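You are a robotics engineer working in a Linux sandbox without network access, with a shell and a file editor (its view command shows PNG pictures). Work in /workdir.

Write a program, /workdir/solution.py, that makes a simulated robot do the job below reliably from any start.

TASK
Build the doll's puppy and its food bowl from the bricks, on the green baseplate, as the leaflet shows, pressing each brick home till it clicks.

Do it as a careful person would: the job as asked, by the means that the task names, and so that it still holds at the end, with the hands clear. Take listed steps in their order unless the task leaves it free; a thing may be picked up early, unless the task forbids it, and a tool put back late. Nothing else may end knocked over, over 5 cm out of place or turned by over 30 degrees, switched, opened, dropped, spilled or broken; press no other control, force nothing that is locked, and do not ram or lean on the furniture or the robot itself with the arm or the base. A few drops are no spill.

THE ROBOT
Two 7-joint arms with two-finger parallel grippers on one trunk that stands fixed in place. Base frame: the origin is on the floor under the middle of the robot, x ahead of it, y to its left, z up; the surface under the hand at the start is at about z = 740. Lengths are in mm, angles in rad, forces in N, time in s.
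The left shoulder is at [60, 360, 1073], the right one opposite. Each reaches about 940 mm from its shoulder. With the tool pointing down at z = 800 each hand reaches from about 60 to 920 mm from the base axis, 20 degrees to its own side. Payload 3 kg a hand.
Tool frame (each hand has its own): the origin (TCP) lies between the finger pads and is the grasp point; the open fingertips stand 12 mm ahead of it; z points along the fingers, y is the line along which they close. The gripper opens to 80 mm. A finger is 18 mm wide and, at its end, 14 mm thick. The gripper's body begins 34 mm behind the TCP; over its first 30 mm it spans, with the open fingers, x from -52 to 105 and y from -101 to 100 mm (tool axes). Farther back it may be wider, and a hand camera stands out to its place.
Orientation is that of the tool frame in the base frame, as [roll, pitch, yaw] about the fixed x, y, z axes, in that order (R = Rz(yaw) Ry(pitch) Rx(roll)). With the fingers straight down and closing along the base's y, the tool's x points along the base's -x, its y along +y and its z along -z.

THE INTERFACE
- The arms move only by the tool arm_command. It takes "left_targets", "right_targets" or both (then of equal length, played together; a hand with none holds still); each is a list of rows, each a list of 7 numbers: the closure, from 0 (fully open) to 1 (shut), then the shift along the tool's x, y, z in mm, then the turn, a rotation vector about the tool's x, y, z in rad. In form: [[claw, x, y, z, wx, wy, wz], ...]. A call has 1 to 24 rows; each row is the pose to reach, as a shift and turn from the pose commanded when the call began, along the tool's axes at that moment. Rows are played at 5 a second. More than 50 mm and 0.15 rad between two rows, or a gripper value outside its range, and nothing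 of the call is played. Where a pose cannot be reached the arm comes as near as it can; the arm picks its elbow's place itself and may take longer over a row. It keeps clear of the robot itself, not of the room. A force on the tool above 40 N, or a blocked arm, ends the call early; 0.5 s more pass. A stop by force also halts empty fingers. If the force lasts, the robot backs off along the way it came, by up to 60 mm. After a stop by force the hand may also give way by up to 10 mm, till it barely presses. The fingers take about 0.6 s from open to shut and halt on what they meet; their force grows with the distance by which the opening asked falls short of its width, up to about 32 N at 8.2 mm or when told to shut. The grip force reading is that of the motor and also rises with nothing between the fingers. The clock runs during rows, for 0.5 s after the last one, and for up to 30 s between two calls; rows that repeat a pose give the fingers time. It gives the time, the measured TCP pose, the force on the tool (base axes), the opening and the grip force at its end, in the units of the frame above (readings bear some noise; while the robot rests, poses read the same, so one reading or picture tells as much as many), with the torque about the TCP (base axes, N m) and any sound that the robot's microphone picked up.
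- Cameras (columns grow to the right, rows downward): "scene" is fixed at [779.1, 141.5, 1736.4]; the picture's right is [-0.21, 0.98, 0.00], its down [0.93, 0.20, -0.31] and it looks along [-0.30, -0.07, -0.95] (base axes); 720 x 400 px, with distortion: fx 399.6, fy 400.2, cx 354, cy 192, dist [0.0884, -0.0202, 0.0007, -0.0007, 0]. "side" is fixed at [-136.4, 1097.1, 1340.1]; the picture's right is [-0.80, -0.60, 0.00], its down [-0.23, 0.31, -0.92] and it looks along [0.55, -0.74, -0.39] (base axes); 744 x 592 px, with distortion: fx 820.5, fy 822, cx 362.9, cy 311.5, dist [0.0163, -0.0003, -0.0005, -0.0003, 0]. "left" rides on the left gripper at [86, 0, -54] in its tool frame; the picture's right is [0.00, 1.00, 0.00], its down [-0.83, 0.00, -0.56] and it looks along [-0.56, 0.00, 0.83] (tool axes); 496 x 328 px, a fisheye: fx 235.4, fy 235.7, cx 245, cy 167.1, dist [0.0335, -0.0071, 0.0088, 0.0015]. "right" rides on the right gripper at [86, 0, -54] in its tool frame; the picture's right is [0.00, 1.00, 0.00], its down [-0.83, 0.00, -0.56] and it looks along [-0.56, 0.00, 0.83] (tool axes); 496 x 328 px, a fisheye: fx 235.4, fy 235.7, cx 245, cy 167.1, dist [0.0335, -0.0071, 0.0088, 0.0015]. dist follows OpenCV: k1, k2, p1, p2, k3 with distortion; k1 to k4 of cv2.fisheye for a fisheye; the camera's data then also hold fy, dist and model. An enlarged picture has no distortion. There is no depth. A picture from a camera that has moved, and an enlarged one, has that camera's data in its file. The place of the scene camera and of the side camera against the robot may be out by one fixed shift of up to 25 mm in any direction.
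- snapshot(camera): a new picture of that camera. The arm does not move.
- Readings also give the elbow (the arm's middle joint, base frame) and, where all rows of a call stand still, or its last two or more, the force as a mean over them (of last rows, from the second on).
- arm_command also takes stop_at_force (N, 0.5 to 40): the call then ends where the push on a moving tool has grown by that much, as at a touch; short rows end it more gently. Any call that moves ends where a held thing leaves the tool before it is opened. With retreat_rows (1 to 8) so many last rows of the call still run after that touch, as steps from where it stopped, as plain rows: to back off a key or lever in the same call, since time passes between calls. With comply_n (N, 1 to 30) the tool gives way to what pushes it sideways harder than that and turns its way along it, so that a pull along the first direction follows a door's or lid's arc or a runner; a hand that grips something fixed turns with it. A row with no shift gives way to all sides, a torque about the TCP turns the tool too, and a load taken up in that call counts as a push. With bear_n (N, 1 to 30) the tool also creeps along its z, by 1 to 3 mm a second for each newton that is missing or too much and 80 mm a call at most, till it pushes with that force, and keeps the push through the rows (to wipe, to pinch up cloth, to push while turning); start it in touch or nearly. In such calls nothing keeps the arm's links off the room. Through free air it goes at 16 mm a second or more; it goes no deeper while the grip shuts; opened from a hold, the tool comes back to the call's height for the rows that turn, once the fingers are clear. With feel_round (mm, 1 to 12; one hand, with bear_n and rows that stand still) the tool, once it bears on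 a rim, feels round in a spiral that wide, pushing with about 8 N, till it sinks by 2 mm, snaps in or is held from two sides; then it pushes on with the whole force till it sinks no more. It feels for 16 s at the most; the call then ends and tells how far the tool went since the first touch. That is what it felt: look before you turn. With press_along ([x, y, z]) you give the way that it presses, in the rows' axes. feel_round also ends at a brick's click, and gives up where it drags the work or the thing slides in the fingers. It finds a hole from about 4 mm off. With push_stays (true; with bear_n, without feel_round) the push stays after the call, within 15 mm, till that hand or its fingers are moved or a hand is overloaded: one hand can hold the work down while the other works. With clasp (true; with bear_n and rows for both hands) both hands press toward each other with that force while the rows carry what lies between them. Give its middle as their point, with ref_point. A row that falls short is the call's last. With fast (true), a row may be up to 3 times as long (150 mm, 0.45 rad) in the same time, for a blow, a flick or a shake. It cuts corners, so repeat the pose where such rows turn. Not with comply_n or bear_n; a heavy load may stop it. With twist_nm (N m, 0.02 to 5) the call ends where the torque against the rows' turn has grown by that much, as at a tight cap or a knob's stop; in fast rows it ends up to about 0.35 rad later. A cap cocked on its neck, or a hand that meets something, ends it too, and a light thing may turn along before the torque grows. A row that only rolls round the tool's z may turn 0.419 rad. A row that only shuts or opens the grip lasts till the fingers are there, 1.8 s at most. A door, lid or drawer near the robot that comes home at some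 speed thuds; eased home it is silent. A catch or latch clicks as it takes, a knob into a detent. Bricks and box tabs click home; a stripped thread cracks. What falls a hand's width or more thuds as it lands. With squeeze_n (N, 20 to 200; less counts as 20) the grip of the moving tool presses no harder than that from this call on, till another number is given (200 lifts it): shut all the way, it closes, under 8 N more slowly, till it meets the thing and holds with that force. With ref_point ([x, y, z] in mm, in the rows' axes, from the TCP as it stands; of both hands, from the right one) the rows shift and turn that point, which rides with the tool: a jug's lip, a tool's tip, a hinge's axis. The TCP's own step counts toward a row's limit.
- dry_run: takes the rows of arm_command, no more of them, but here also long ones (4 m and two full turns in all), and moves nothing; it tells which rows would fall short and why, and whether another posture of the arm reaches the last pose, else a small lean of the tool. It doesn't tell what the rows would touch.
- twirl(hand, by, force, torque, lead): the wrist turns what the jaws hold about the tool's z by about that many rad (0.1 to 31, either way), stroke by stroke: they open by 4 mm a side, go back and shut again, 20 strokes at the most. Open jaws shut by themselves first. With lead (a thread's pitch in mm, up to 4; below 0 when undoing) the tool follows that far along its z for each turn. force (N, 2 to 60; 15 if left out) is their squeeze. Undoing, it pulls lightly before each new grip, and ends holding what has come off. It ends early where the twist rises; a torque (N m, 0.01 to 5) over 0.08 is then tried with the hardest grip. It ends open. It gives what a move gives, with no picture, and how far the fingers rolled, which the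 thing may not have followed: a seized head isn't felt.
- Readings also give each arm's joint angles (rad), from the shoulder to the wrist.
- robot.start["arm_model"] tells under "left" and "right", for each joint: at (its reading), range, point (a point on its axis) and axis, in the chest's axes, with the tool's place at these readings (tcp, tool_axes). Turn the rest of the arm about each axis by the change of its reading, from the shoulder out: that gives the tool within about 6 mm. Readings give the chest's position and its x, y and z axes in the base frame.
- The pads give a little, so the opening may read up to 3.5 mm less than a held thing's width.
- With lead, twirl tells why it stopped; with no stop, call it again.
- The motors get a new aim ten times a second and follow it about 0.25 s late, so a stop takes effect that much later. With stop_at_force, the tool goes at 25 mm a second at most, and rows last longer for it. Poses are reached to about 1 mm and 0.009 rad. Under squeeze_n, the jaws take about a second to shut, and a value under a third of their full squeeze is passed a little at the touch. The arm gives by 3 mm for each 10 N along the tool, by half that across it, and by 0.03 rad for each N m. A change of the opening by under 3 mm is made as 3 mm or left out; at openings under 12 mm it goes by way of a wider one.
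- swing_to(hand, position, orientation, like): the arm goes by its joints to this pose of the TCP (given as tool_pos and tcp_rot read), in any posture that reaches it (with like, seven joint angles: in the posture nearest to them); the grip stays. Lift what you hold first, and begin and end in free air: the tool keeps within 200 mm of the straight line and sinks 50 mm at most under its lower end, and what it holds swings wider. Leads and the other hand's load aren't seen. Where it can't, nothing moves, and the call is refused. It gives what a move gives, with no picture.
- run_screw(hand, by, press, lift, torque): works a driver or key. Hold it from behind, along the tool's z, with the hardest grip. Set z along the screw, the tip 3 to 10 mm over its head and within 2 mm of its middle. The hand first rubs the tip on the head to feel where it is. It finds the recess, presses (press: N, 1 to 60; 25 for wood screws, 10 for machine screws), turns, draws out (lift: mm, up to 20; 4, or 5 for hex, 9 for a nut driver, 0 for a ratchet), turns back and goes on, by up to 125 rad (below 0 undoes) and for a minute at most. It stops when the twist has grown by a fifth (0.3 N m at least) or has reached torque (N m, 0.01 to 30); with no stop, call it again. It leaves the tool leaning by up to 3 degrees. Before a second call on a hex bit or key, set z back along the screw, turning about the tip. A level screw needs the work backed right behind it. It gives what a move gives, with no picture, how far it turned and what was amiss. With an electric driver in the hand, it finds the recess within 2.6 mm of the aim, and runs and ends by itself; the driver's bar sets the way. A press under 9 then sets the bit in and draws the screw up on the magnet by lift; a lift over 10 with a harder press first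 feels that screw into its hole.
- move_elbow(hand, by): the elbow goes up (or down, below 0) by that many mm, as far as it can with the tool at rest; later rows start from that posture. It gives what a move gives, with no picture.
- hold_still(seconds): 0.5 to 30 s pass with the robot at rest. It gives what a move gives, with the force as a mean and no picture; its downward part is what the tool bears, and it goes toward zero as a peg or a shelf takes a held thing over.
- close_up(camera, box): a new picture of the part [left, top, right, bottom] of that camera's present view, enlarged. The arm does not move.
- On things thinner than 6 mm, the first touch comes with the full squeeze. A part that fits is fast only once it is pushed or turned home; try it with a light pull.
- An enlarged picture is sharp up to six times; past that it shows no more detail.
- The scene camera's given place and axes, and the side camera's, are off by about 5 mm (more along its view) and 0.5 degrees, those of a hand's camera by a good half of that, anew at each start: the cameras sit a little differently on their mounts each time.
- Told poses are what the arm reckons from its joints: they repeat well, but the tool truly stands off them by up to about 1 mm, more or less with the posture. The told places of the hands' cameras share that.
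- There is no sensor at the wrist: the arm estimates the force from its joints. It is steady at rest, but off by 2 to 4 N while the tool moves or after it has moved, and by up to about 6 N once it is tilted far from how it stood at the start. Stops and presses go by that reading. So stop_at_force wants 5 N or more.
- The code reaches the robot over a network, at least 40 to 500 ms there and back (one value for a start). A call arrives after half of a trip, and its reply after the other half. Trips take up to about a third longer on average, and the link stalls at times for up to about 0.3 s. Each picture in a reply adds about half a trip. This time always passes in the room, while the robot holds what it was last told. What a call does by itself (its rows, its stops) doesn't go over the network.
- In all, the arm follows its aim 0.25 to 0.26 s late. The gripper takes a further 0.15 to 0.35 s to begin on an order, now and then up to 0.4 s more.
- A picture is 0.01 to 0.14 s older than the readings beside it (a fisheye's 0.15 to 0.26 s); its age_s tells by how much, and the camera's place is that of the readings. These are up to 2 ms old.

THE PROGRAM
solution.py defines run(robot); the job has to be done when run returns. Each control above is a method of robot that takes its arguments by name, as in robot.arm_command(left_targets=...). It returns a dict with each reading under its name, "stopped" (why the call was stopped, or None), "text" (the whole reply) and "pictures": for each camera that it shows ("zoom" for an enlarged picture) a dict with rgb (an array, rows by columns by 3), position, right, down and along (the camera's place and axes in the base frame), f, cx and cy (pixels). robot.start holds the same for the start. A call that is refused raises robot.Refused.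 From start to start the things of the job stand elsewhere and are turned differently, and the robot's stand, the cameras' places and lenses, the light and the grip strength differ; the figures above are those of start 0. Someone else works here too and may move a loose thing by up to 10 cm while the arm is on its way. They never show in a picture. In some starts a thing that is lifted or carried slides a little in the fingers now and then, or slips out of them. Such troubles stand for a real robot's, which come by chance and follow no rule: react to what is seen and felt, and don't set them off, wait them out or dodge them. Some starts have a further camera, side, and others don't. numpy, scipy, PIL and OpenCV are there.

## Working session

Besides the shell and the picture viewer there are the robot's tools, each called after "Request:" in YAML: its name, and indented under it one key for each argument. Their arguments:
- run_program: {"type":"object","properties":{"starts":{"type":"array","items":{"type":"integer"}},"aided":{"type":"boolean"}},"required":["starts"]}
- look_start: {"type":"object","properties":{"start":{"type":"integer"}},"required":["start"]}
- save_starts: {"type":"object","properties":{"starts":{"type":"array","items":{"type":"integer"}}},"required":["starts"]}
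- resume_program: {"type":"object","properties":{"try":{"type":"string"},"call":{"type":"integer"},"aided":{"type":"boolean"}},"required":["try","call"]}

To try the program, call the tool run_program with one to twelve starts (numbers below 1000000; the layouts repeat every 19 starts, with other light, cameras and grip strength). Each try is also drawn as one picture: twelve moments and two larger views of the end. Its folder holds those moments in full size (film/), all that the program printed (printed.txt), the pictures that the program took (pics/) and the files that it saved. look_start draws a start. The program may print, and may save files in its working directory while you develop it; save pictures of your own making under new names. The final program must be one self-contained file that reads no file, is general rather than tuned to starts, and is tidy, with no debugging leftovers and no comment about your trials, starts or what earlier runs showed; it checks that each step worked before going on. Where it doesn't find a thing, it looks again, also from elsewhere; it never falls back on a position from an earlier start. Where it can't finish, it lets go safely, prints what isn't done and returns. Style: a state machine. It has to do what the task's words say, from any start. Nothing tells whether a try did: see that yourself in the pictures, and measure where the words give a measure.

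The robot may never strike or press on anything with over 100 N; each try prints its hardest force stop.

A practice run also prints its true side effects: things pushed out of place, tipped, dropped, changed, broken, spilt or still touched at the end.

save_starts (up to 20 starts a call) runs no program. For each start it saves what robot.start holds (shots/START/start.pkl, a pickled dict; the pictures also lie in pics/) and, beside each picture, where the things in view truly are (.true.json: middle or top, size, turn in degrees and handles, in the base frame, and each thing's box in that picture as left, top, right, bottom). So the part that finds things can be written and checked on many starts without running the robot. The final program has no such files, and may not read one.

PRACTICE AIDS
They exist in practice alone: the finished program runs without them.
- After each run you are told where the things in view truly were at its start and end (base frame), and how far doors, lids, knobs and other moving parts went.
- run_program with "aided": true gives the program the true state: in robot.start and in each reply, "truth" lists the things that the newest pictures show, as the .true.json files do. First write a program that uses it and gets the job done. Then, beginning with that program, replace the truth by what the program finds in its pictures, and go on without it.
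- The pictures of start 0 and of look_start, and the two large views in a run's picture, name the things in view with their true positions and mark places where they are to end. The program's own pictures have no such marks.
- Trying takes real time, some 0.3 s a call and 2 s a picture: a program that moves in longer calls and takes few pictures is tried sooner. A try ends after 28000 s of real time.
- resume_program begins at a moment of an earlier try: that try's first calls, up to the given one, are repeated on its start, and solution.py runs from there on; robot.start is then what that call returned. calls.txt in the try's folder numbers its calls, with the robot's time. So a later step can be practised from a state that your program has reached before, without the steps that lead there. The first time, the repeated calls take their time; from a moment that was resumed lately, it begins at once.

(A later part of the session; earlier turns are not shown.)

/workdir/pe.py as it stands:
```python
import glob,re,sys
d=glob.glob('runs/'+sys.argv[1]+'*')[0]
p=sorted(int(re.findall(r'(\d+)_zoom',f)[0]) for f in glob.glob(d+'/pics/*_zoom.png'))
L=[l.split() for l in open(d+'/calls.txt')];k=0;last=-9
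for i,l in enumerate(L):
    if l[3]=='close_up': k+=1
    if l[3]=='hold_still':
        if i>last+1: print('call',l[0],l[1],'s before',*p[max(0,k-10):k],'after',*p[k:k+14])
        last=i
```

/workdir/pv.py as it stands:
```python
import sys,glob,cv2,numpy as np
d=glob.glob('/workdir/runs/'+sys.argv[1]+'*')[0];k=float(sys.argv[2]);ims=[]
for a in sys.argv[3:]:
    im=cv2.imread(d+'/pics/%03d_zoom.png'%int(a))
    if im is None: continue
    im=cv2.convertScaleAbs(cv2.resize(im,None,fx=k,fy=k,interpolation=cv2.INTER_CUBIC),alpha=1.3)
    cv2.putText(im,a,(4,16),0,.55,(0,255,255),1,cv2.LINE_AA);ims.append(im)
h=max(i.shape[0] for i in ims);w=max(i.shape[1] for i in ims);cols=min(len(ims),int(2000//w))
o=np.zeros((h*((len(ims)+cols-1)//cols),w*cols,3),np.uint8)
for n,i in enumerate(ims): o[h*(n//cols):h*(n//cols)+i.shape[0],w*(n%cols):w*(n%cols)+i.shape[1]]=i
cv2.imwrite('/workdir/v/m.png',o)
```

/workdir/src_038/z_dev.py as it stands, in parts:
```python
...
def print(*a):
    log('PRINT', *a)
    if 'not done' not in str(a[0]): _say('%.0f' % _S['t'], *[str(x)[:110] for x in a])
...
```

View /workdir/v/m.png

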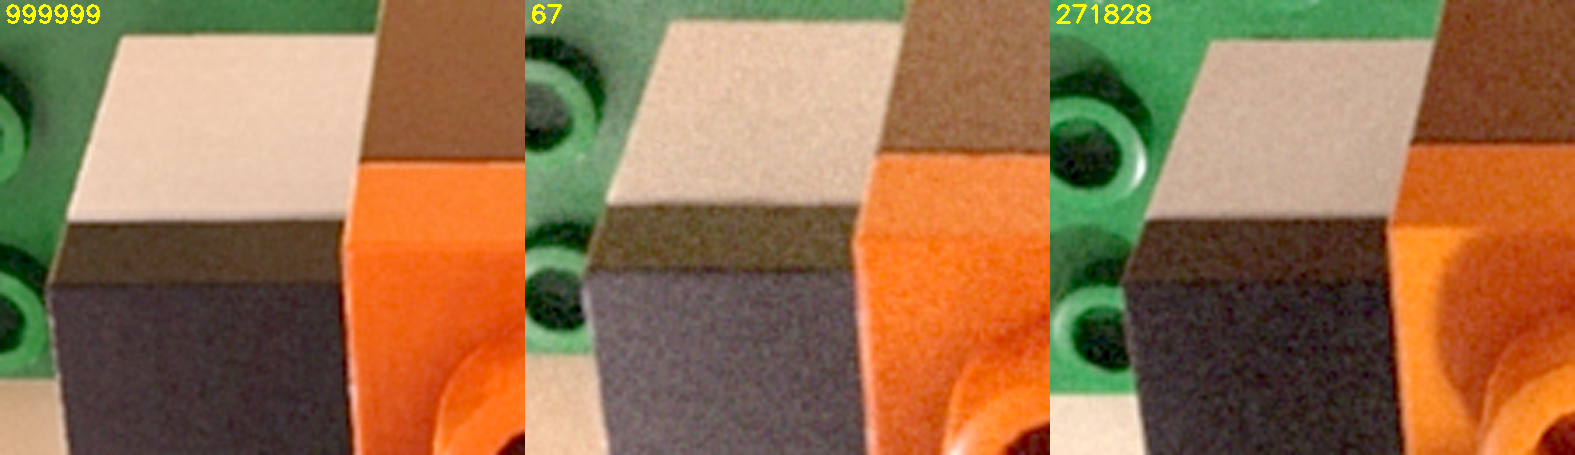

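Request:
run_program:
  starts: [68,69,70,72,73,74,79,80,81,83,84,85]
  aided: false

```text
start 68: the program ran to its end; ended at 1200 s after 734 calls; force stops 0; side effects: none; picture: runs/039_start68/film.png
truly, at the start (base frame, mm): green base plate middle [558.0, -118.0, 745.0], turned -90.0 degrees; white two-by-two brick middle [576.0, -383.0, 752.0], turned 1.0 degrees; white two-by-two brick middle [584.0, 132.0, 752.0], turned -47.0 degrees; orange two-by-two brick middle [521.0, 70.0, 752.0], turned -11.0 degrees; orange two-by-two brick middle [504.0, -333.0, 752.0], turned -69.0 degrees; blue two-by-two brick middle [681.0, 199.0, 752.0], turned 165.0 degrees; yellow two-by-two building tile middle [626.0, -446.0, 743.0], turned -104.0 degrees; white two-by-six building plate middle [432.0, 0.0, 745.0], turned -155.0 degrees; orange two-by-four brick middle [423.0, -232.0, 752.0], turned 75.0 degrees; white two-by-two brick middle [674.0, -171.0, 752.0], turned 134.0 degrees; brown two-by-two building tile middle [618.0, 34.0, 743.0], turned 69.0 degrees; orange two-by-two sloped brick middle [464.0, 223.0, 752.0], turned -13.0 degrees; red two-by-two building plate middle [425.0, -148.0, 745.0], turned -99.0 degrees; white two-by-three brick middle [661.0, -87.0, 752.0], turned -73.0 degrees; orange two-by-four building plate middle [537.0, -472.0, 745.0], turned 173.0 degrees; black one-by-two building tile middle [472.0, 77.0, 743.0], turned -69.0 degrees
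truly, at the end (base frame, mm): green base plate middle [557.0, -118.0, 745.0], turned -91.0 degrees; white two-by-two brick middle [558.0, -70.0, 758.0], turned 179.0 degrees; white two-by-two brick middle [557.0, -134.0, 758.0], turned 179.0 degrees; orange two-by-two brick middle [557.0, -134.0, 854.0], turned 89.0 degrees; orange two-by-two brick middle [558.0, -70.0, 777.0], turned 89.0 degrees; blue two-by-two brick middle [525.0, -181.0, 758.0], turned -1.0 degrees; yellow two-by-two building tile middle [525.0, -181.0, 769.0], turned -1.0 degrees; white two-by-six building plate middle [558.0, -102.0, 790.0], turned -91.0 degrees; orange two-by-four brick middle [558.0, -86.0, 803.0], turned 89.0 degrees; white two-by-two brick middle [557.0, -134.0, 803.0], turned 179.0 degrees; brown two-by-two building tile middle [558.0, -102.0, 814.0], turned 89.0 degrees; orange two-by-two sloped brick middle [558.0, -70.0, 822.0], turned -91.0 degrees; red two-by-two building plate middle [557.0, -134.0, 816.0], turned -1.0 degrees; white two-by-three brick middle [557.0, -142.0, 828.0], turned 89.0 degrees; orange two-by-four building plate middle [557.0, -134.0, 867.0], turned -1.0 degrees; black one-by-two building tile middle [557.0, -158.0, 839.0], turned -1.0 degrees
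approach: the right hand was stopped in row 24 (right hand): the held thing left the tool; the commanded pose is now the measured one

start 69: the program ran to its end; ended at 875 s after 694 calls; force stops 0; side effects: none; picture: runs/039_start69/film.png
truly, at the start (base frame, mm): green base plate middle [532.0, 93.0, 745.0], turned 83.0 degrees; white two-by-two brick middle [604.0, -152.0, 752.0], turned -57.0 degrees; white two-by-two brick middle [485.0, 265.0, 752.0], turned 6.0 degrees; orange two-by-two brick middle [432.0, 467.0, 752.0], turned 30.0 degrees; orange two-by-two brick middle [686.0, 122.0, 752.0], turned -31.0 degrees; blue two-by-two brick middle [711.0, -19.0, 752.0], turned -5.0 degrees; yellow two-by-two building tile middle [410.0, -227.0, 743.0], turned -34.0 degrees; white two-by-six building plate middle [525.0, 418.0, 745.0], turned -138.0 degrees; orange two-by-four brick middle [508.0, -265.0, 752.0], turned -6.0 degrees; white two-by-two brick middle [580.0, -229.0, 752.0], turned -85.0 degrees; brown two-by-two building tile middle [429.0, 219.0, 743.0], turned 135.0 degrees; orange two-by-two sloped brick middle [630.0, 155.0, 752.0], turned -90.0 degrees; red two-by-two building plate middle [499.0, -144.0, 745.0], turned -131.0 degrees; white two-by-three brick middle [492.0, -43.0, 752.0], turned -131.0 degrees; orange two-by-four building plate middle [611.0, -76.0, 745.0], turned -168.0 degrees; black one-by-two building tile middle [690.0, 267.0, 743.0], turned 83.0 degrees
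truly, at the end (base frame, mm): green base plate middle [531.0, 96.0, 745.0], turned 84.0 degrees; white two-by-two brick middle [529.0, 80.0, 758.0], turned 84.0 degrees; white two-by-two brick middle [536.0, 143.0, 758.0], turned -96.0 degrees; orange two-by-two brick middle [529.0, 80.0, 854.0], turned 84.0 degrees; orange two-by-two brick middle [529.0, 80.0, 777.0], turned 174.0 degrees; blue two-by-two brick middle [492.0, 35.0, 758.0], turned 174.0 degrees; yellow two-by-two building tile middle [493.0, 35.0, 769.0], turned 84.0 degrees; white two-by-six building plate middle [532.0, 112.0, 790.0], turned 84.0 degrees; orange two-by-four brick middle [534.0, 128.0, 803.0], turned 84.0 degrees; white two-by-two brick middle [529.0, 80.0, 803.0], turned -96.0 degrees; brown two-by-two building tile middle [532.0, 112.0, 814.0], turned 84.0 degrees; orange two-by-two sloped brick middle [536.0, 143.0, 822.0], turned -96.0 degrees; red two-by-two building plate middle [529.0, 80.0, 816.0], turned -96.0 degrees; white two-by-three brick middle [528.0, 72.0, 829.0], turned -96.0 degrees; orange two-by-four building plate middle [529.0, 80.0, 841.0], turned 174.0 degrees; black one-by-two building tile middle [527.0, 56.0, 840.0], turned -6.0 degrees

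start 70: the program ran to its end; ended at 1094 s after 699 calls; force stops 0; side effects: none; picture: runs/039_start70/film.png
truly, at the start (base frame, mm): green base plate middle [635.0, 82.0, 745.0], turned 46.0 degrees; white two-by-two brick middle [429.0, -304.0, 752.0], turned 40.0 degrees; white two-by-two brick middle [390.0, 277.0, 752.0], turned -30.0 degrees; orange two-by-two brick middle [420.0, 90.0, 752.0], turned -98.0 degrees; orange two-by-two brick middle [434.0, -200.0, 752.0], turned 112.0 degrees; blue two-by-two brick middle [582.0, 208.0, 752.0], turned -13.0 degrees; yellow two-by-two building tile middle [569.0, -135.0, 743.0], turned -75.0 degrees; white two-by-six building plate middle [403.0, 458.0, 745.0], turned 126.0 degrees; orange two-by-four brick middle [545.0, -205.0, 752.0], turned 55.0 degrees; white two-by-two brick middle [505.0, 119.0, 752.0], turned -44.0 degrees; brown two-by-two building tile middle [568.0, 404.0, 743.0], turned -157.0 degrees; orange two-by-two sloped brick middle [605.0, 306.0, 752.0], turned -110.0 degrees; red two-by-two building plate middle [473.0, -108.0, 745.0], turned -123.0 degrees; white two-by-three brick middle [458.0, 256.0, 752.0], turned 45.0 degrees; orange two-by-four building plate middle [634.0, -50.0, 745.0], turned 18.0 degrees; black one-by-two building tile middle [487.0, 18.0, 743.0], turned 18.0 degrees
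truly, at the end (base frame, mm): green base plate middle [634.0, 86.0, 745.0], turned 46.0 degrees; white two-by-two brick middle [623.0, 75.0, 803.0], turned -134.0 degrees; white two-by-two brick middle [668.0, 121.0, 758.0], turned 46.0 degrees; orange two-by-two brick middle [668.0, 121.0, 777.0], turned 136.0 degrees; orange two-by-two brick middle [623.0, 75.0, 854.0], turned -44.0 degrees; blue two-by-two brick middle [567.0, 62.0, 758.0], turned 136.0 degrees; yellow two-by-two building tile middle [567.0, 62.0, 769.0], turned -44.0 degrees; white two-by-six building plate middle [645.0, 98.0, 790.0], turned -134.0 degrees; orange two-by-four brick middle [657.0, 109.0, 803.0], turned -134.0 degrees; white two-by-two brick middle [623.0, 75.0, 758.0], turned 46.0 degrees; brown two-by-two building tile middle [645.0, 98.0, 814.0], turned -44.0 degrees; orange two-by-two sloped brick middle [668.0, 121.0, 822.0], turned -134.0 degrees; red two-by-two building plate middle [623.0, 75.0, 816.0], turned 46.0 degrees; white two-by-three brick middle [618.0, 69.0, 829.0], turned -134.0 degrees; orange two-by-four building plate middle [623.0, 75.0, 867.0], turned -44.0 degrees; black one-by-two building tile middle [607.0, 57.0, 839.0], turned 136.0 degrees
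reach: the orange 2x2 brick is not where it was

start 72: the program ran to its end; ended at 1096 s after 681 calls; force stops 0; side effects: none; picture: runs/039_start72/film.png
truly, at the start (base frame, mm): green base plate middle [650.0, 68.0, 745.0], turned 83.0 degrees; white two-by-two brick middle [514.0, -95.0, 752.0], turned -176.0 degrees; white two-by-two brick middle [631.0, 359.0, 752.0], turned 101.0 degrees; orange two-by-two brick middle [852.0, 261.0, 752.0], turned 155.0 degrees; orange two-by-two brick middle [762.0, -128.0, 752.0], turned 94.0 degrees; blue two-by-two brick middle [663.0, 202.0, 752.0], turned -153.0 degrees; yellow two-by-two building tile middle [591.0, -103.0, 743.0], turned 59.0 degrees; white two-by-six building plate middle [767.0, 327.0, 745.0], turned -169.0 degrees; orange two-by-four brick middle [766.0, 107.0, 752.0], turned -81.0 degrees; white two-by-two brick middle [518.0, 12.0, 752.0], turned 78.0 degrees; brown two-by-two building tile middle [646.0, 530.0, 743.0], turned -51.0 degrees; orange two-by-two sloped brick middle [547.0, 431.0, 752.0], turned -117.0 degrees; red two-by-two building plate middle [781.0, 234.0, 745.0], turned 144.0 degrees; white two-by-three brick middle [872.0, 372.0, 752.0], turned -178.0 degrees; orange two-by-four building plate middle [750.0, -20.0, 745.0], turned 110.0 degrees; black one-by-two building tile middle [607.0, 259.0, 743.0], turned 116.0 degrees
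truly, at the end (base frame, mm): green base plate middle [648.0, 68.0, 745.0], turned 84.0 degrees; white two-by-two brick middle [646.0, 52.0, 758.0], turned 84.0 degrees; white two-by-two brick middle [646.0, 52.0, 803.0], turned 84.0 degrees; orange two-by-two brick middle [646.0, 52.0, 854.0], turned -6.0 degrees; orange two-by-two brick middle [646.0, 52.0, 777.0], turned -6.0 degrees; blue two-by-two brick middle [610.0, 8.0, 758.0], turned 84.0 degrees; yellow two-by-two building tile middle [610.0, 8.0, 769.0], turned 175.0 degrees; white two-by-six building plate middle [649.0, 84.0, 790.0], turned 84.0 degrees; orange two-by-four brick middle [651.0, 100.0, 803.0], turned 84.0 degrees; white two-by-two brick middle [652.0, 116.0, 758.0], turned 174.0 degrees; brown two-by-two building tile middle [649.0, 84.0, 814.0], turned -96.0 degrees; orange two-by-two sloped brick middle [652.0, 116.0, 822.0], turned -96.0 degrees; red two-by-two building plate middle [646.0, 52.0, 816.0], turned 84.0 degrees; white two-by-three brick middle [645.0, 44.0, 829.0], turned 84.0 degrees; orange two-by-four building plate middle [646.0, 52.0, 867.0], turned -6.0 degrees; black one-by-two building tile middle [644.0, 28.0, 839.0], turned -6.0 degrees

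start 73: the program ran to its end; ended at 930 s after 706 calls; force stops 0; side effects: none; picture: runs/039_start73/film.png
truly, at the start (base frame, mm): green base plate middle [680.0, 70.0, 745.0], turned 172.0 degrees; white two-by-two brick middle [645.0, -144.0, 752.0], turned -160.0 degrees; white two-by-two brick middle [456.0, 128.0, 752.0], turned -84.0 degrees; orange two-by-two brick middle [674.0, 166.0, 752.0], turned -160.0 degrees; orange two-by-two brick middle [441.0, -315.0, 752.0], turned -33.0 degrees; blue two-by-two brick middle [631.0, 416.0, 752.0], turned -55.0 degrees; yellow two-by-two building tile middle [590.0, -110.0, 743.0], turned 13.0 degrees; white two-by-six building plate middle [818.0, 266.0, 745.0], turned 89.0 degrees; orange two-by-four brick middle [492.0, 62.0, 752.0], turned -97.0 degrees; white two-by-two brick middle [712.0, -264.0, 752.0], turned -68.0 degrees; brown two-by-two building tile middle [449.0, 470.0, 743.0], turned 130.0 degrees; orange two-by-two sloped brick middle [742.0, -33.0, 752.0], turned -155.0 degrees; red two-by-two building plate middle [512.0, -292.0, 745.0], turned -124.0 degrees; white two-by-three brick middle [446.0, 301.0, 752.0], turned 62.0 degrees; orange two-by-four building plate middle [479.0, -230.0, 745.0], turned -164.0 degrees; black one-by-two building tile middle [607.0, 351.0, 743.0], turned -27.0 degrees
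truly, at the end (base frame, mm): green base plate middle [674.0, 69.0, 745.0], turned 173.0 degrees; white two-by-two brick middle [658.0, 71.0, 758.0], turned -97.0 degrees; white two-by-two brick middle [722.0, 63.0, 758.0], turned -7.0 degrees; orange two-by-two brick middle [722.0, 63.0, 777.0], turned -97.0 degrees; orange two-by-two brick middle [658.0, 71.0, 777.0], turned 83.0 degrees; blue two-by-two brick middle [615.0, 109.0, 758.0], turned -7.0 degrees; yellow two-by-two building tile middle [615.0, 109.0, 769.0], turned 82.0 degrees; white two-by-six building plate middle [690.0, 67.0, 790.0], turned 173.0 degrees; orange two-by-four brick middle [706.0, 65.0, 803.0], turned -7.0 degrees; white two-by-two brick middle [659.0, 71.0, 803.0], turned 83.0 degrees; brown two-by-two building tile middle [690.0, 67.0, 814.0], turned -97.0 degrees; orange two-by-two sloped brick middle [722.0, 63.0, 822.0], turned 173.0 degrees; red two-by-two building plate middle [659.0, 71.0, 816.0], turned -7.0 degrees; white two-by-three brick middle [651.0, 73.0, 829.0], turned 173.0 degrees; orange two-by-four building plate middle [659.0, 72.0, 867.0], turned -97.0 degrees; black one-by-two building tile middle [635.0, 75.0, 839.0], turned -97.0 degrees
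reach: the white 2x2 brick is not where it was
approach: the right hand was stopped in row 15 (right hand): the held thing left the tool; the commanded pose is now the measured one
approach: the right hand was stopped in row 10 (right hand): the held thing left the tool; the commanded pose is now the measured one

start 74: the program ran to its end; ended at 886 s after 691 calls; force stops 0; side effects: none; picture: runs/039_start74/film.png
truly, at the start (base frame, mm): green base plate middle [528.0, -7.0, 745.0], turned 7.0 degrees; white two-by-two brick middle [391.0, -21.0, 752.0], turned 132.0 degrees; white two-by-two brick middle [477.0, 337.0, 752.0], turned -63.0 degrees; orange two-by-two brick middle [635.0, 329.0, 752.0], turned -108.0 degrees; orange two-by-two brick middle [412.0, -151.0, 752.0], turned 28.0 degrees; blue two-by-two brick middle [616.0, 251.0, 752.0], turned -134.0 degrees; yellow two-by-two building tile middle [676.0, -297.0, 743.0], turned -92.0 degrees; white two-by-six building plate middle [655.0, 153.0, 745.0], turned -50.0 degrees; orange two-by-four brick middle [564.0, -169.0, 752.0], turned -127.0 degrees; white two-by-two brick middle [671.0, 46.0, 752.0], turned -159.0 degrees; brown two-by-two building tile middle [522.0, 198.0, 743.0], turned 125.0 degrees; orange two-by-two sloped brick middle [459.0, 277.0, 752.0], turned -171.0 degrees; red two-by-two building plate middle [649.0, -172.0, 745.0], turned 34.0 degrees; white two-by-three brick middle [721.0, 434.0, 752.0], turned 11.0 degrees; orange two-by-four building plate middle [517.0, 94.0, 745.0], turned -173.0 degrees; black one-by-two building tile middle [529.0, 282.0, 743.0], turned -127.0 degrees
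truly, at the end (base frame, mm): green base plate middle [527.0, -5.0, 745.0], turned 8.0 degrees; white two-by-two brick middle [574.0, 1.0, 758.0], turned -172.0 degrees; white two-by-two brick middle [511.0, -7.0, 758.0], turned 8.0 degrees; orange two-by-two brick middle [511.0, -7.0, 854.0], turned -82.0 degrees; orange two-by-two brick middle [574.0, 1.0, 777.0], turned 98.0 degrees; blue two-by-two brick middle [459.0, 18.0, 758.0], turned -82.0 degrees; yellow two-by-two building tile middle [459.0, 18.0, 769.0], turned 8.0 degrees; white two-by-six building plate middle [543.0, -3.0, 790.0], turned 8.0 degrees; orange two-by-four brick middle [558.0, -1.0, 803.0], turned 8.0 degrees; white two-by-two brick middle [511.0, -7.0, 803.0], turned 8.0 degrees; brown two-by-two building tile middle [543.0, -3.0, 814.0], turned -172.0 degrees; orange two-by-two sloped brick middle [574.0, 2.0, 822.0], turned -172.0 degrees; red two-by-two building plate middle [511.0, -7.0, 816.0], turned -172.0 degrees; white two-by-three brick middle [503.0, -8.0, 828.0], turned -172.0 degrees; orange two-by-four building plate middle [511.0, -7.0, 841.0], turned 98.0 degrees; black one-by-two building tile middle [487.0, -11.0, 839.0], turned -82.0 degrees

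start 79: the program ran to its end; ended at 881 s after 662 calls; force stops 0; side effects: none; picture: runs/039_start79/film.png
truly, at the start (base frame, mm): green base plate middle [561.0, 52.0, 745.0], turned -89.0 degrees; white two-by-two brick middle [616.0, -233.0, 752.0], turned 124.0 degrees; white two-by-two brick middle [600.0, 183.0, 752.0], turned 162.0 degrees; orange two-by-two brick middle [521.0, 326.0, 752.0], turned -83.0 degrees; orange two-by-two brick middle [467.0, -295.0, 752.0], turned 120.0 degrees; blue two-by-two brick middle [411.0, 144.0, 752.0], turned 130.0 degrees; yellow two-by-two building tile middle [393.0, 79.0, 743.0], turned 33.0 degrees; white two-by-six building plate middle [590.0, 417.0, 745.0], turned 50.0 degrees; orange two-by-four brick middle [466.0, -165.0, 752.0], turned 170.0 degrees; white two-by-two brick middle [428.0, -25.0, 752.0], turned 88.0 degrees; brown two-by-two building tile middle [537.0, 210.0, 743.0], turned -69.0 degrees; orange two-by-two sloped brick middle [402.0, 260.0, 752.0], turned 163.0 degrees; red two-by-two building plate middle [457.0, -239.0, 745.0], turned -92.0 degrees; white two-by-three brick middle [364.0, 404.0, 752.0], turned -78.0 degrees; orange two-by-four building plate middle [654.0, -116.0, 745.0], turned -95.0 degrees; black one-by-two building tile middle [474.0, 254.0, 743.0], turned -171.0 degrees
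truly, at the end (base frame, mm): green base plate middle [557.0, 54.0, 745.0], turned -87.0 degrees; white two-by-two brick middle [556.0, 70.0, 758.0], turned -177.0 degrees; white two-by-two brick middle [556.0, 70.0, 803.0], turned -177.0 degrees; orange two-by-two brick middle [556.0, 70.0, 777.0], turned 3.0 degrees; orange two-by-two brick middle [556.0, 70.0, 854.0], turned -177.0 degrees; blue two-by-two brick middle [586.0, 119.0, 758.0], turned -177.0 degrees; yellow two-by-two building tile middle [586.0, 119.0, 769.0], turned 93.0 degrees; white two-by-six building plate middle [558.0, 38.0, 790.0], turned -87.0 degrees; orange two-by-four brick middle [559.0, 22.0, 803.0], turned -87.0 degrees; white two-by-two brick middle [560.0, 6.0, 758.0], turned -177.0 degrees; brown two-by-two building tile middle [558.0, 38.0, 814.0], turned -87.0 degrees; orange two-by-two sloped brick middle [560.0, 6.0, 822.0], turned 93.0 degrees; red two-by-two building plate middle [556.0, 70.0, 816.0], turned -87.0 degrees; white two-by-three brick middle [556.0, 78.0, 829.0], turned -87.0 degrees; orange two-by-four building plate middle [556.0, 70.0, 867.0], turned 3.0 degrees; black one-by-two building tile middle [555.0, 94.0, 839.0], turned -177.0 degrees
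reach: the pink 2x2 plate is not where it was

start 80: the program ran to its end; ended at 948 s after 709 calls; force stops 0; side effects: none; picture: runs/039_start80/film.png
truly, at the start (base frame, mm): green base plate middle [664.0, -47.0, 745.0], turned -92.0 degrees; white two-by-two brick middle [528.0, -53.0, 752.0], turned -128.0 degrees; white two-by-two brick middle [567.0, 64.0, 752.0], turned 70.0 degrees; orange two-by-two brick middle [511.0, 23.0, 752.0], turned 180.0 degrees; orange two-by-two brick middle [686.0, -239.0, 752.0], turned -129.0 degrees; blue two-by-two brick middle [520.0, 220.0, 752.0], turned 164.0 degrees; yellow two-by-two building tile middle [752.0, -297.0, 743.0], turned 8.0 degrees; white two-by-six building plate middle [766.0, 362.0, 745.0], turned -158.0 degrees; orange two-by-four brick middle [582.0, -232.0, 752.0], turned -143.0 degrees; white two-by-two brick middle [536.0, -125.0, 752.0], turned -171.0 degrees; brown two-by-two building tile middle [854.0, 290.0, 743.0], turned 153.0 degrees; orange two-by-two sloped brick middle [606.0, 210.0, 752.0], turned -150.0 degrees; red two-by-two building plate middle [615.0, -371.0, 745.0], turned 129.0 degrees; white two-by-three brick middle [642.0, 273.0, 752.0], turned -30.0 degrees; orange two-by-four building plate middle [773.0, -72.0, 745.0], turned 7.0 degrees; black one-by-two building tile middle [510.0, 100.0, 743.0], turned -120.0 degrees
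truly, at the end (base frame, mm): green base plate middle [662.0, -46.0, 745.0], turned -92.0 degrees; white two-by-two brick middle [662.0, -62.0, 758.0], turned -2.0 degrees; white two-by-two brick middle [662.0, -62.0, 803.0], turned -2.0 degrees; orange two-by-two brick middle [662.0, -62.0, 777.0], turned -92.0 degrees; orange two-by-two brick middle [662.0, -62.0, 854.0], turned -2.0 degrees; blue two-by-two brick middle [629.0, -109.0, 758.0], turned -92.0 degrees; yellow two-by-two building tile middle [629.0, -109.0, 769.0], turned 178.0 degrees; white two-by-six building plate middle [663.0, -30.0, 790.0], turned 88.0 degrees; orange two-by-four brick middle [663.0, -14.0, 803.0], turned -92.0 degrees; white two-by-two brick middle [664.0, 2.0, 758.0], turned 88.0 degrees; brown two-by-two building tile middle [663.0, -30.0, 814.0], turned 88.0 degrees; orange two-by-two sloped brick middle [664.0, 2.0, 822.0], turned -92.0 degrees; red two-by-two building plate middle [662.0, -62.0, 816.0], turned 178.0 degrees; white two-by-three brick middle [662.0, -70.0, 829.0], turned -92.0 degrees; orange two-by-four building plate middle [662.0, -62.0, 867.0], turned -2.0 degrees; black one-by-two building tile middle [661.0, -86.0, 839.0], turned 178.0 degrees

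start 81: the program ran to its end; ended at 873 s after 689 calls; force stops 0; side effects: none; picture: runs/039_start81/film.png
truly, at the start (base frame, mm): green base plate middle [579.0, -84.0, 745.0], turned -92.0 degrees; white two-by-two brick middle [480.0, -321.0, 752.0], turned 12.0 degrees; white two-by-two brick middle [513.0, 110.0, 752.0], turned 133.0 degrees; orange two-by-two brick middle [700.0, -58.0, 752.0], turned 170.0 degrees; orange two-by-two brick middle [610.0, -325.0, 752.0], turned -112.0 degrees; blue two-by-two brick middle [723.0, 328.0, 752.0], turned 64.0 degrees; yellow two-by-two building tile middle [695.0, -308.0, 743.0], turned -28.0 degrees; white two-by-six building plate middle [666.0, 206.0, 745.0], turned -104.0 degrees; orange two-by-four brick middle [566.0, 49.0, 752.0], turned 14.0 degrees; white two-by-two brick middle [626.0, -426.0, 752.0], turned 161.0 degrees; brown two-by-two building tile middle [447.0, 167.0, 743.0], turned -165.0 degrees; orange two-by-two sloped brick middle [467.0, 19.0, 752.0], turned -146.0 degrees; red two-by-two building plate middle [520.0, -487.0, 745.0], turned 72.0 degrees; white two-by-three brick middle [583.0, -227.0, 752.0], turned 15.0 degrees; orange two-by-four building plate middle [720.0, -192.0, 745.0], turned -25.0 degrees; black one-by-two building tile middle [450.0, 85.0, 743.0], turned -3.0 degrees
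truly, at the end (base frame, mm): green base plate middle [578.0, -79.0, 745.0], turned -91.0 degrees; white two-by-two brick middle [579.0, -31.0, 758.0], turned 179.0 degrees; white two-by-two brick middle [578.0, -95.0, 758.0], turned -1.0 degrees; orange two-by-two brick middle [578.0, -95.0, 854.0], turned -2.0 degrees; orange two-by-two brick middle [578.0, -95.0, 777.0], turned -1.0 degrees; blue two-by-two brick middle [544.0, -142.0, 758.0], turned -92.0 degrees; yellow two-by-two building tile middle [544.0, -142.0, 769.0], turned 178.0 degrees; white two-by-six building plate middle [578.0, -63.0, 790.0], turned -91.0 degrees; orange two-by-four brick middle [579.0, -47.0, 803.0], turned -91.0 degrees; white two-by-two brick middle [578.0, -95.0, 803.0], turned 179.0 degrees; brown two-by-two building tile middle [578.0, -63.0, 814.0], turned 179.0 degrees; orange two-by-two sloped brick middle [579.0, -31.0, 822.0], turned -91.0 degrees; red two-by-two building plate middle [578.0, -95.0, 816.0], turned 89.0 degrees; white two-by-three brick middle [578.0, -103.0, 829.0], turned -91.0 degrees; orange two-by-four building plate middle [578.0, -95.0, 867.0], turned 179.0 degrees; black one-by-two building tile middle [577.0, -119.0, 839.0], turned -1.0 degrees

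start 83: the program ran to its end; ended at 780 s after 632 calls; force stops 0; side effects: none; picture: runs/039_start83/film.png
truly, at the start (base frame, mm): green base plate middle [667.0, 80.0, 745.0], turned 91.0 degrees; white two-by-two brick middle [423.0, 1.0, 752.0], turned 27.0 degrees; white two-by-two brick middle [581.0, 165.0, 752.0], turned 90.0 degrees; orange two-by-two brick middle [712.0, 253.0, 752.0], turned 151.0 degrees; orange two-by-two brick middle [580.0, -103.0, 752.0], turned -102.0 degrees; blue two-by-two brick middle [548.0, 97.0, 752.0], turned 118.0 degrees; yellow two-by-two building tile middle [450.0, -224.0, 743.0], turned 179.0 degrees; white two-by-six building plate middle [450.0, 272.0, 745.0], turned -56.0 degrees; orange two-by-four brick middle [597.0, -218.0, 752.0], turned -97.0 degrees; white two-by-two brick middle [566.0, -45.0, 752.0], turned 93.0 degrees; brown two-by-two building tile middle [563.0, 253.0, 743.0], turned 15.0 degrees; orange two-by-two sloped brick middle [842.0, 315.0, 752.0], turned 121.0 degrees; red two-by-two building plate middle [657.0, -72.0, 745.0], turned 139.0 degrees; white two-by-three brick middle [611.0, 415.0, 752.0], turned -47.0 degrees; orange two-by-four building plate middle [472.0, -148.0, 745.0], turned 74.0 degrees; black one-by-two building tile middle [643.0, 252.0, 743.0], turned 138.0 degrees
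truly, at the end (base frame, mm): green base plate middle [660.0, 79.0, 745.0], turned 90.0 degrees; white two-by-two brick middle [660.0, 95.0, 758.0], turned 90.0 degrees; white two-by-two brick middle [660.0, 32.0, 758.0], turned 90.0 degrees; orange two-by-two brick middle [660.0, 95.0, 854.0], turned -180.0 degrees; orange two-by-two brick middle [660.0, 32.0, 777.0], turned -90.0 degrees; blue two-by-two brick middle [692.0, 144.0, 758.0], turned -90.0 degrees; yellow two-by-two building tile middle [692.0, 144.0, 769.0], turned -90.0 degrees; white two-by-six building plate middle [660.0, 63.0, 790.0], turned -90.0 degrees; orange two-by-four brick middle [660.0, 48.0, 803.0], turned -90.0 degrees; white two-by-two brick middle [660.0, 96.0, 803.0], turned 90.0 degrees; brown two-by-two building tile middle [660.0, 64.0, 814.0], turned 0.0 degrees; orange two-by-two sloped brick middle [660.0, 32.0, 822.0], turned 90.0 degrees; red two-by-two building plate middle [660.0, 96.0, 816.0], turned -180.0 degrees; white two-by-three brick middle [660.0, 104.0, 829.0], turned -90.0 degrees; orange two-by-four building plate middle [660.0, 96.0, 841.0], turned -180.0 degrees; black one-by-two building tile middle [660.0, 119.0, 839.0], turned -180.0 degrees
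reach: the orange sloped brick is not where it was

start 84: the program ran to its end; ended at 1323 s after 792 calls; force stops 0; side effects: none; picture: runs/039_start84/film.png
truly, at the start (base frame, mm): green base plate middle [703.0, 174.0, 745.0], turned 174.0 degrees; white two-by-two brick middle [572.0, -162.0, 752.0], turned 76.0 degrees; white two-by-two brick middle [614.0, 272.0, 752.0], turned 71.0 degrees; orange two-by-two brick middle [584.0, 94.0, 752.0], turned -164.0 degrees; orange two-by-two brick middle [496.0, 85.0, 752.0], turned 109.0 degrees; blue two-by-two brick middle [735.0, 449.0, 752.0], turned 46.0 degrees; yellow two-by-two building tile middle [586.0, -330.0, 743.0], turned -126.0 degrees; white two-by-six building plate middle [622.0, 441.0, 745.0], turned 148.0 degrees; orange two-by-four brick middle [853.0, -199.0, 752.0], turned -73.0 degrees; white two-by-two brick middle [575.0, -58.0, 752.0], turned 156.0 degrees; brown two-by-two building tile middle [694.0, 334.0, 743.0], turned -16.0 degrees; orange two-by-two sloped brick middle [532.0, 374.0, 752.0], turned 126.0 degrees; red two-by-two building plate middle [666.0, -204.0, 745.0], turned 168.0 degrees; white two-by-three brick middle [615.0, 31.0, 752.0], turned -160.0 degrees; orange two-by-four building plate middle [691.0, -66.0, 745.0], turned -162.0 degrees; black one-by-two building tile middle [672.0, 271.0, 743.0], turned 126.0 degrees
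truly, at the end (base frame, mm): green base plate middle [696.0, 178.0, 745.0], turned 173.0 degrees; white two-by-two brick middle [680.0, 180.0, 803.0], turned 173.0 degrees; white two-by-two brick middle [744.0, 173.0, 758.0], turned 83.0 degrees; orange two-by-two brick middle [680.0, 180.0, 777.0], turned -97.0 degrees; orange two-by-two brick middle [744.0, 173.0, 777.0], turned -97.0 degrees; blue two-by-two brick middle [636.0, 218.0, 758.0], turned 173.0 degrees; yellow two-by-two building tile middle [637.0, 218.0, 769.0], turned -97.0 degrees; white two-by-six building plate middle [712.0, 176.0, 790.0], turned 173.0 degrees; orange two-by-four brick middle [728.0, 174.0, 803.0], turned -7.0 degrees; white two-by-two brick middle [680.0, 180.0, 758.0], turned -97.0 degrees; brown two-by-two building tile middle [712.0, 176.0, 814.0], turned -7.0 degrees; orange two-by-two sloped brick middle [744.0, 172.0, 822.0], turned 173.0 degrees; red two-by-two building plate middle [680.0, 180.0, 816.0], turned -7.0 degrees; white two-by-three brick middle [672.0, 181.0, 829.0], turned -7.0 degrees; orange two-by-four building plate middle [680.0, 180.0, 841.0], turned -97.0 degrees; black one-by-two building tile middle [657.0, 183.0, 840.0], turned 83.0 degrees
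approach: the left hand was stopped in row 24 (left hand): the held thing left the tool; the commanded pose is now the measured one
the orange 2x4 plate sits on its seat, but no click was heard
not done: 2 of the pieces did not click home

start 85: the program ran to its end; ended at 961 s after 695 calls; force stops 0; side effects: none; picture: runs/039_start85/film.png
truly, at the start (base frame, mm): green base plate middle [620.0, 115.0, 745.0], turned 8.0 degrees; white two-by-two brick middle [718.0, -218.0, 752.0], turned 48.0 degrees; white two-by-two brick middle [612.0, 299.0, 752.0], turned -117.0 degrees; orange two-by-two brick middle [681.0, 267.0, 752.0], turned -10.0 degrees; orange two-by-two brick middle [567.0, -80.0, 752.0], turned 83.0 degrees; blue two-by-two brick middle [673.0, -57.0, 752.0], turned 39.0 degrees; yellow two-by-two building tile middle [497.0, 61.0, 743.0], turned 113.0 degrees; white two-by-six building plate middle [742.0, 313.0, 745.0], turned -91.0 degrees; orange two-by-four brick middle [724.0, -132.0, 752.0], turned -58.0 degrees; white two-by-two brick middle [781.0, -35.0, 752.0], turned -74.0 degrees; brown two-by-two building tile middle [540.0, 490.0, 743.0], turned -84.0 degrees; orange two-by-two sloped brick middle [766.0, 146.0, 752.0], turned -87.0 degrees; red two-by-two building plate middle [505.0, -285.0, 745.0], turned 179.0 degrees; white two-by-three brick middle [647.0, 21.0, 752.0], turned 179.0 degrees; orange two-by-four building plate middle [769.0, 71.0, 745.0], turned -103.0 degrees; black one-by-two building tile middle [492.0, 337.0, 743.0], turned 25.0 degrees
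truly, at the end (base frame, mm): green base plate middle [617.0, 119.0, 745.0], turned 9.0 degrees; white two-by-two brick middle [601.0, 116.0, 758.0], turned -171.0 degrees; white two-by-two brick middle [664.0, 126.0, 758.0], turned -81.0 degrees; orange two-by-two brick middle [664.0, 126.0, 777.0], turned 9.0 degrees; orange two-by-two brick middle [601.0, 116.0, 777.0], turned -171.0 degrees; blue two-by-two brick middle [549.0, 140.0, 758.0], turned -171.0 degrees; yellow two-by-two building tile middle [549.0, 140.0, 769.0], turned -81.0 degrees; white two-by-six building plate middle [633.0, 121.0, 790.0], turned 9.0 degrees; orange two-by-four brick middle [648.0, 124.0, 803.0], turned 9.0 degrees; white two-by-two brick middle [601.0, 116.0, 803.0], turned -81.0 degrees; brown two-by-two building tile middle [633.0, 121.0, 814.0], turned 9.0 degrees; orange two-by-two sloped brick middle [664.0, 127.0, 822.0], turned -171.0 degrees; red two-by-two building plate middle [601.0, 116.0, 816.0], turned -81.0 degrees; white two-by-three brick middle [593.0, 115.0, 829.0], turned -171.0 degrees; orange two-by-four building plate middle [601.0, 116.0, 841.0], turned 99.0 degrees; black one-by-two building tile middle [577.0, 112.0, 839.0], turned 99.0 degrees
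```

```bash
cd /workdir; python3 pe.py 039_start84; python3 - <<'EOF'
import glob,re
d='runs/039_start84'
p=sorted(int(re.findall(r'(\d+)_zoom',f)[0]) for f in glob.glob(d+'/pics/*_zoom.png'))
L=[l.split() for l in open(d+'/calls.txt')]
c=[l for l in L if l[3]=='close_up']
print(len(p),len(c))
print(' '.join(f'{a}(c{b[0]})' for a,b in list(zip(p,c))[-75:]))
EOF
sed -n '/^PLAN/,/^$/p' src/a_model.py; grep -n "overhanging" src/*.py
```

```text
call 451 724.3 s before 473 474 476 478 480 483 487 490 493 496 after 503 504 505 506 509 512 514 517 534 537 539 542 546 549
257 257
571(c519) 574(c522) 576(c524) 580(c527) 584(c531) 589(c536) 592(c539) 596(c543) 597(c544) 599(c546) 601(c548) 609(c555) 614(c560) 618(c564) 622(c568) 624(c570) 628(c574) 634(c580) 638(c584) 640(c586) 644(c590) 651(c597) 655(c600) 657(c602) 660(c605) 663(c608) 664(c609) 666(c611) 668(c613) 675(c620) 679(c624) 682(c627) 685(c630) 688(c633) 692(c636) 693(c637) 695(c639) 697(c641) 699(c643) 708(c652) 715(c659) 718(c662) 720(c664) 723(c667) 726(c670) 727(c671) 729(c673) 731(c675) 734(c677) 740(c683) 746(c689) 749(c692) 751(c694) 754(c697) 757(c700) 758(c701) 760(c703) 762(c705) 772(c715) 779(c721) 782(c724) 792(c734) 803(c745) 805(c747) 808(c750) 811(c753) 812(c754) 814(c756) 816(c758) 819(c760) 823(c764) 829(c770) 832(c773) 841(c782) 850(c791)
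PLAN = [
    Seat(2, WHITE_2X2, -48, 0, 1), Seat(2, WHITE_2X2, 16, 0, 1),
    Seat(3, ORANGE_2X2, -48, 0, 4), Seat(3, ORANGE_2X2, 16, 0, 4),
    Seat(4, BLUE_2X2, 64, -32, 1), Seat(4, YELLOW_TILE, 64, -32, 4),
    Seat(5, WHITE_2X6, -16, 0, 7, studs=8),
    Seat(6, ORANGE_2X4, -32, 0, 8, studs=8), Seat(6, WHITE_2X2, 16, 0, 8),
    Seat(7, BROWN_TILE, -16, 0, 11), Seat(7, RED_PLATE, 16, 0, 11),
    Seat(7, ORANGE_SLOPE, -48, 0, 11),
    Seat(8, WHITE_2X3, 24, 0, 12),
    Seat(9, ORANGE_PLATE, 16, 0, 15, crosswise=True),
    Seat(9, BLACK_TILE, 40, 0, 15, studs=2, crosswise=True, overhanging=True),
    Seat(10, ORANGE_2X2, 16, 0, 16),
    Seat(10, BROWN_1X2, 16, 24, 16, studs=2, overhanging=True),
    Seat(10, BROWN_1X2, 16, -24, 16, studs=2, overhanging=True),
    Seat(11, ORANGE_PLATE, 16, 0, 19, studs=8, crosswise=True), Seat(11, PINK_PLATE, 16, 0, 20),
]
KINDS = list(dict.fromkeys(seat.kind for seat in PLAN))

src/a_model.py:223:    overhanging: bool = False
src/a_model.py:241:    Seat(9, BLACK_TILE, 40, 0, 15, studs=2, crosswise=True, overhanging=True),
src/a_model.py:243:    Seat(10, BROWN_1X2, 16, 24, 16, studs=2, overhanging=True),
src/a_model.py:244:    Seat(10, BROWN_1X2, 16, -24, 16, studs=2, overhanging=True),
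src/f_builder.py:73:        return self.clicked and (self.job.seat.overhanging or self.joints > len(self.table.built))
src/f_builder.py:236:        stroke, hardest = (1.5, 9.5) if seat.overhanging else (4.0, 4 + 2.5 * seat.studs + 1.5 * self.attempts)
```

```bash
cd /workdir && python3 pv.py 039_start84 0.66 693 695 697 699 708 715 718 726 727 729 731 734 740 746 749 757 758 760 762 772 779 782 792 803 812 814 816 819 823 829 832 841 850
```

```text
(no output)
```

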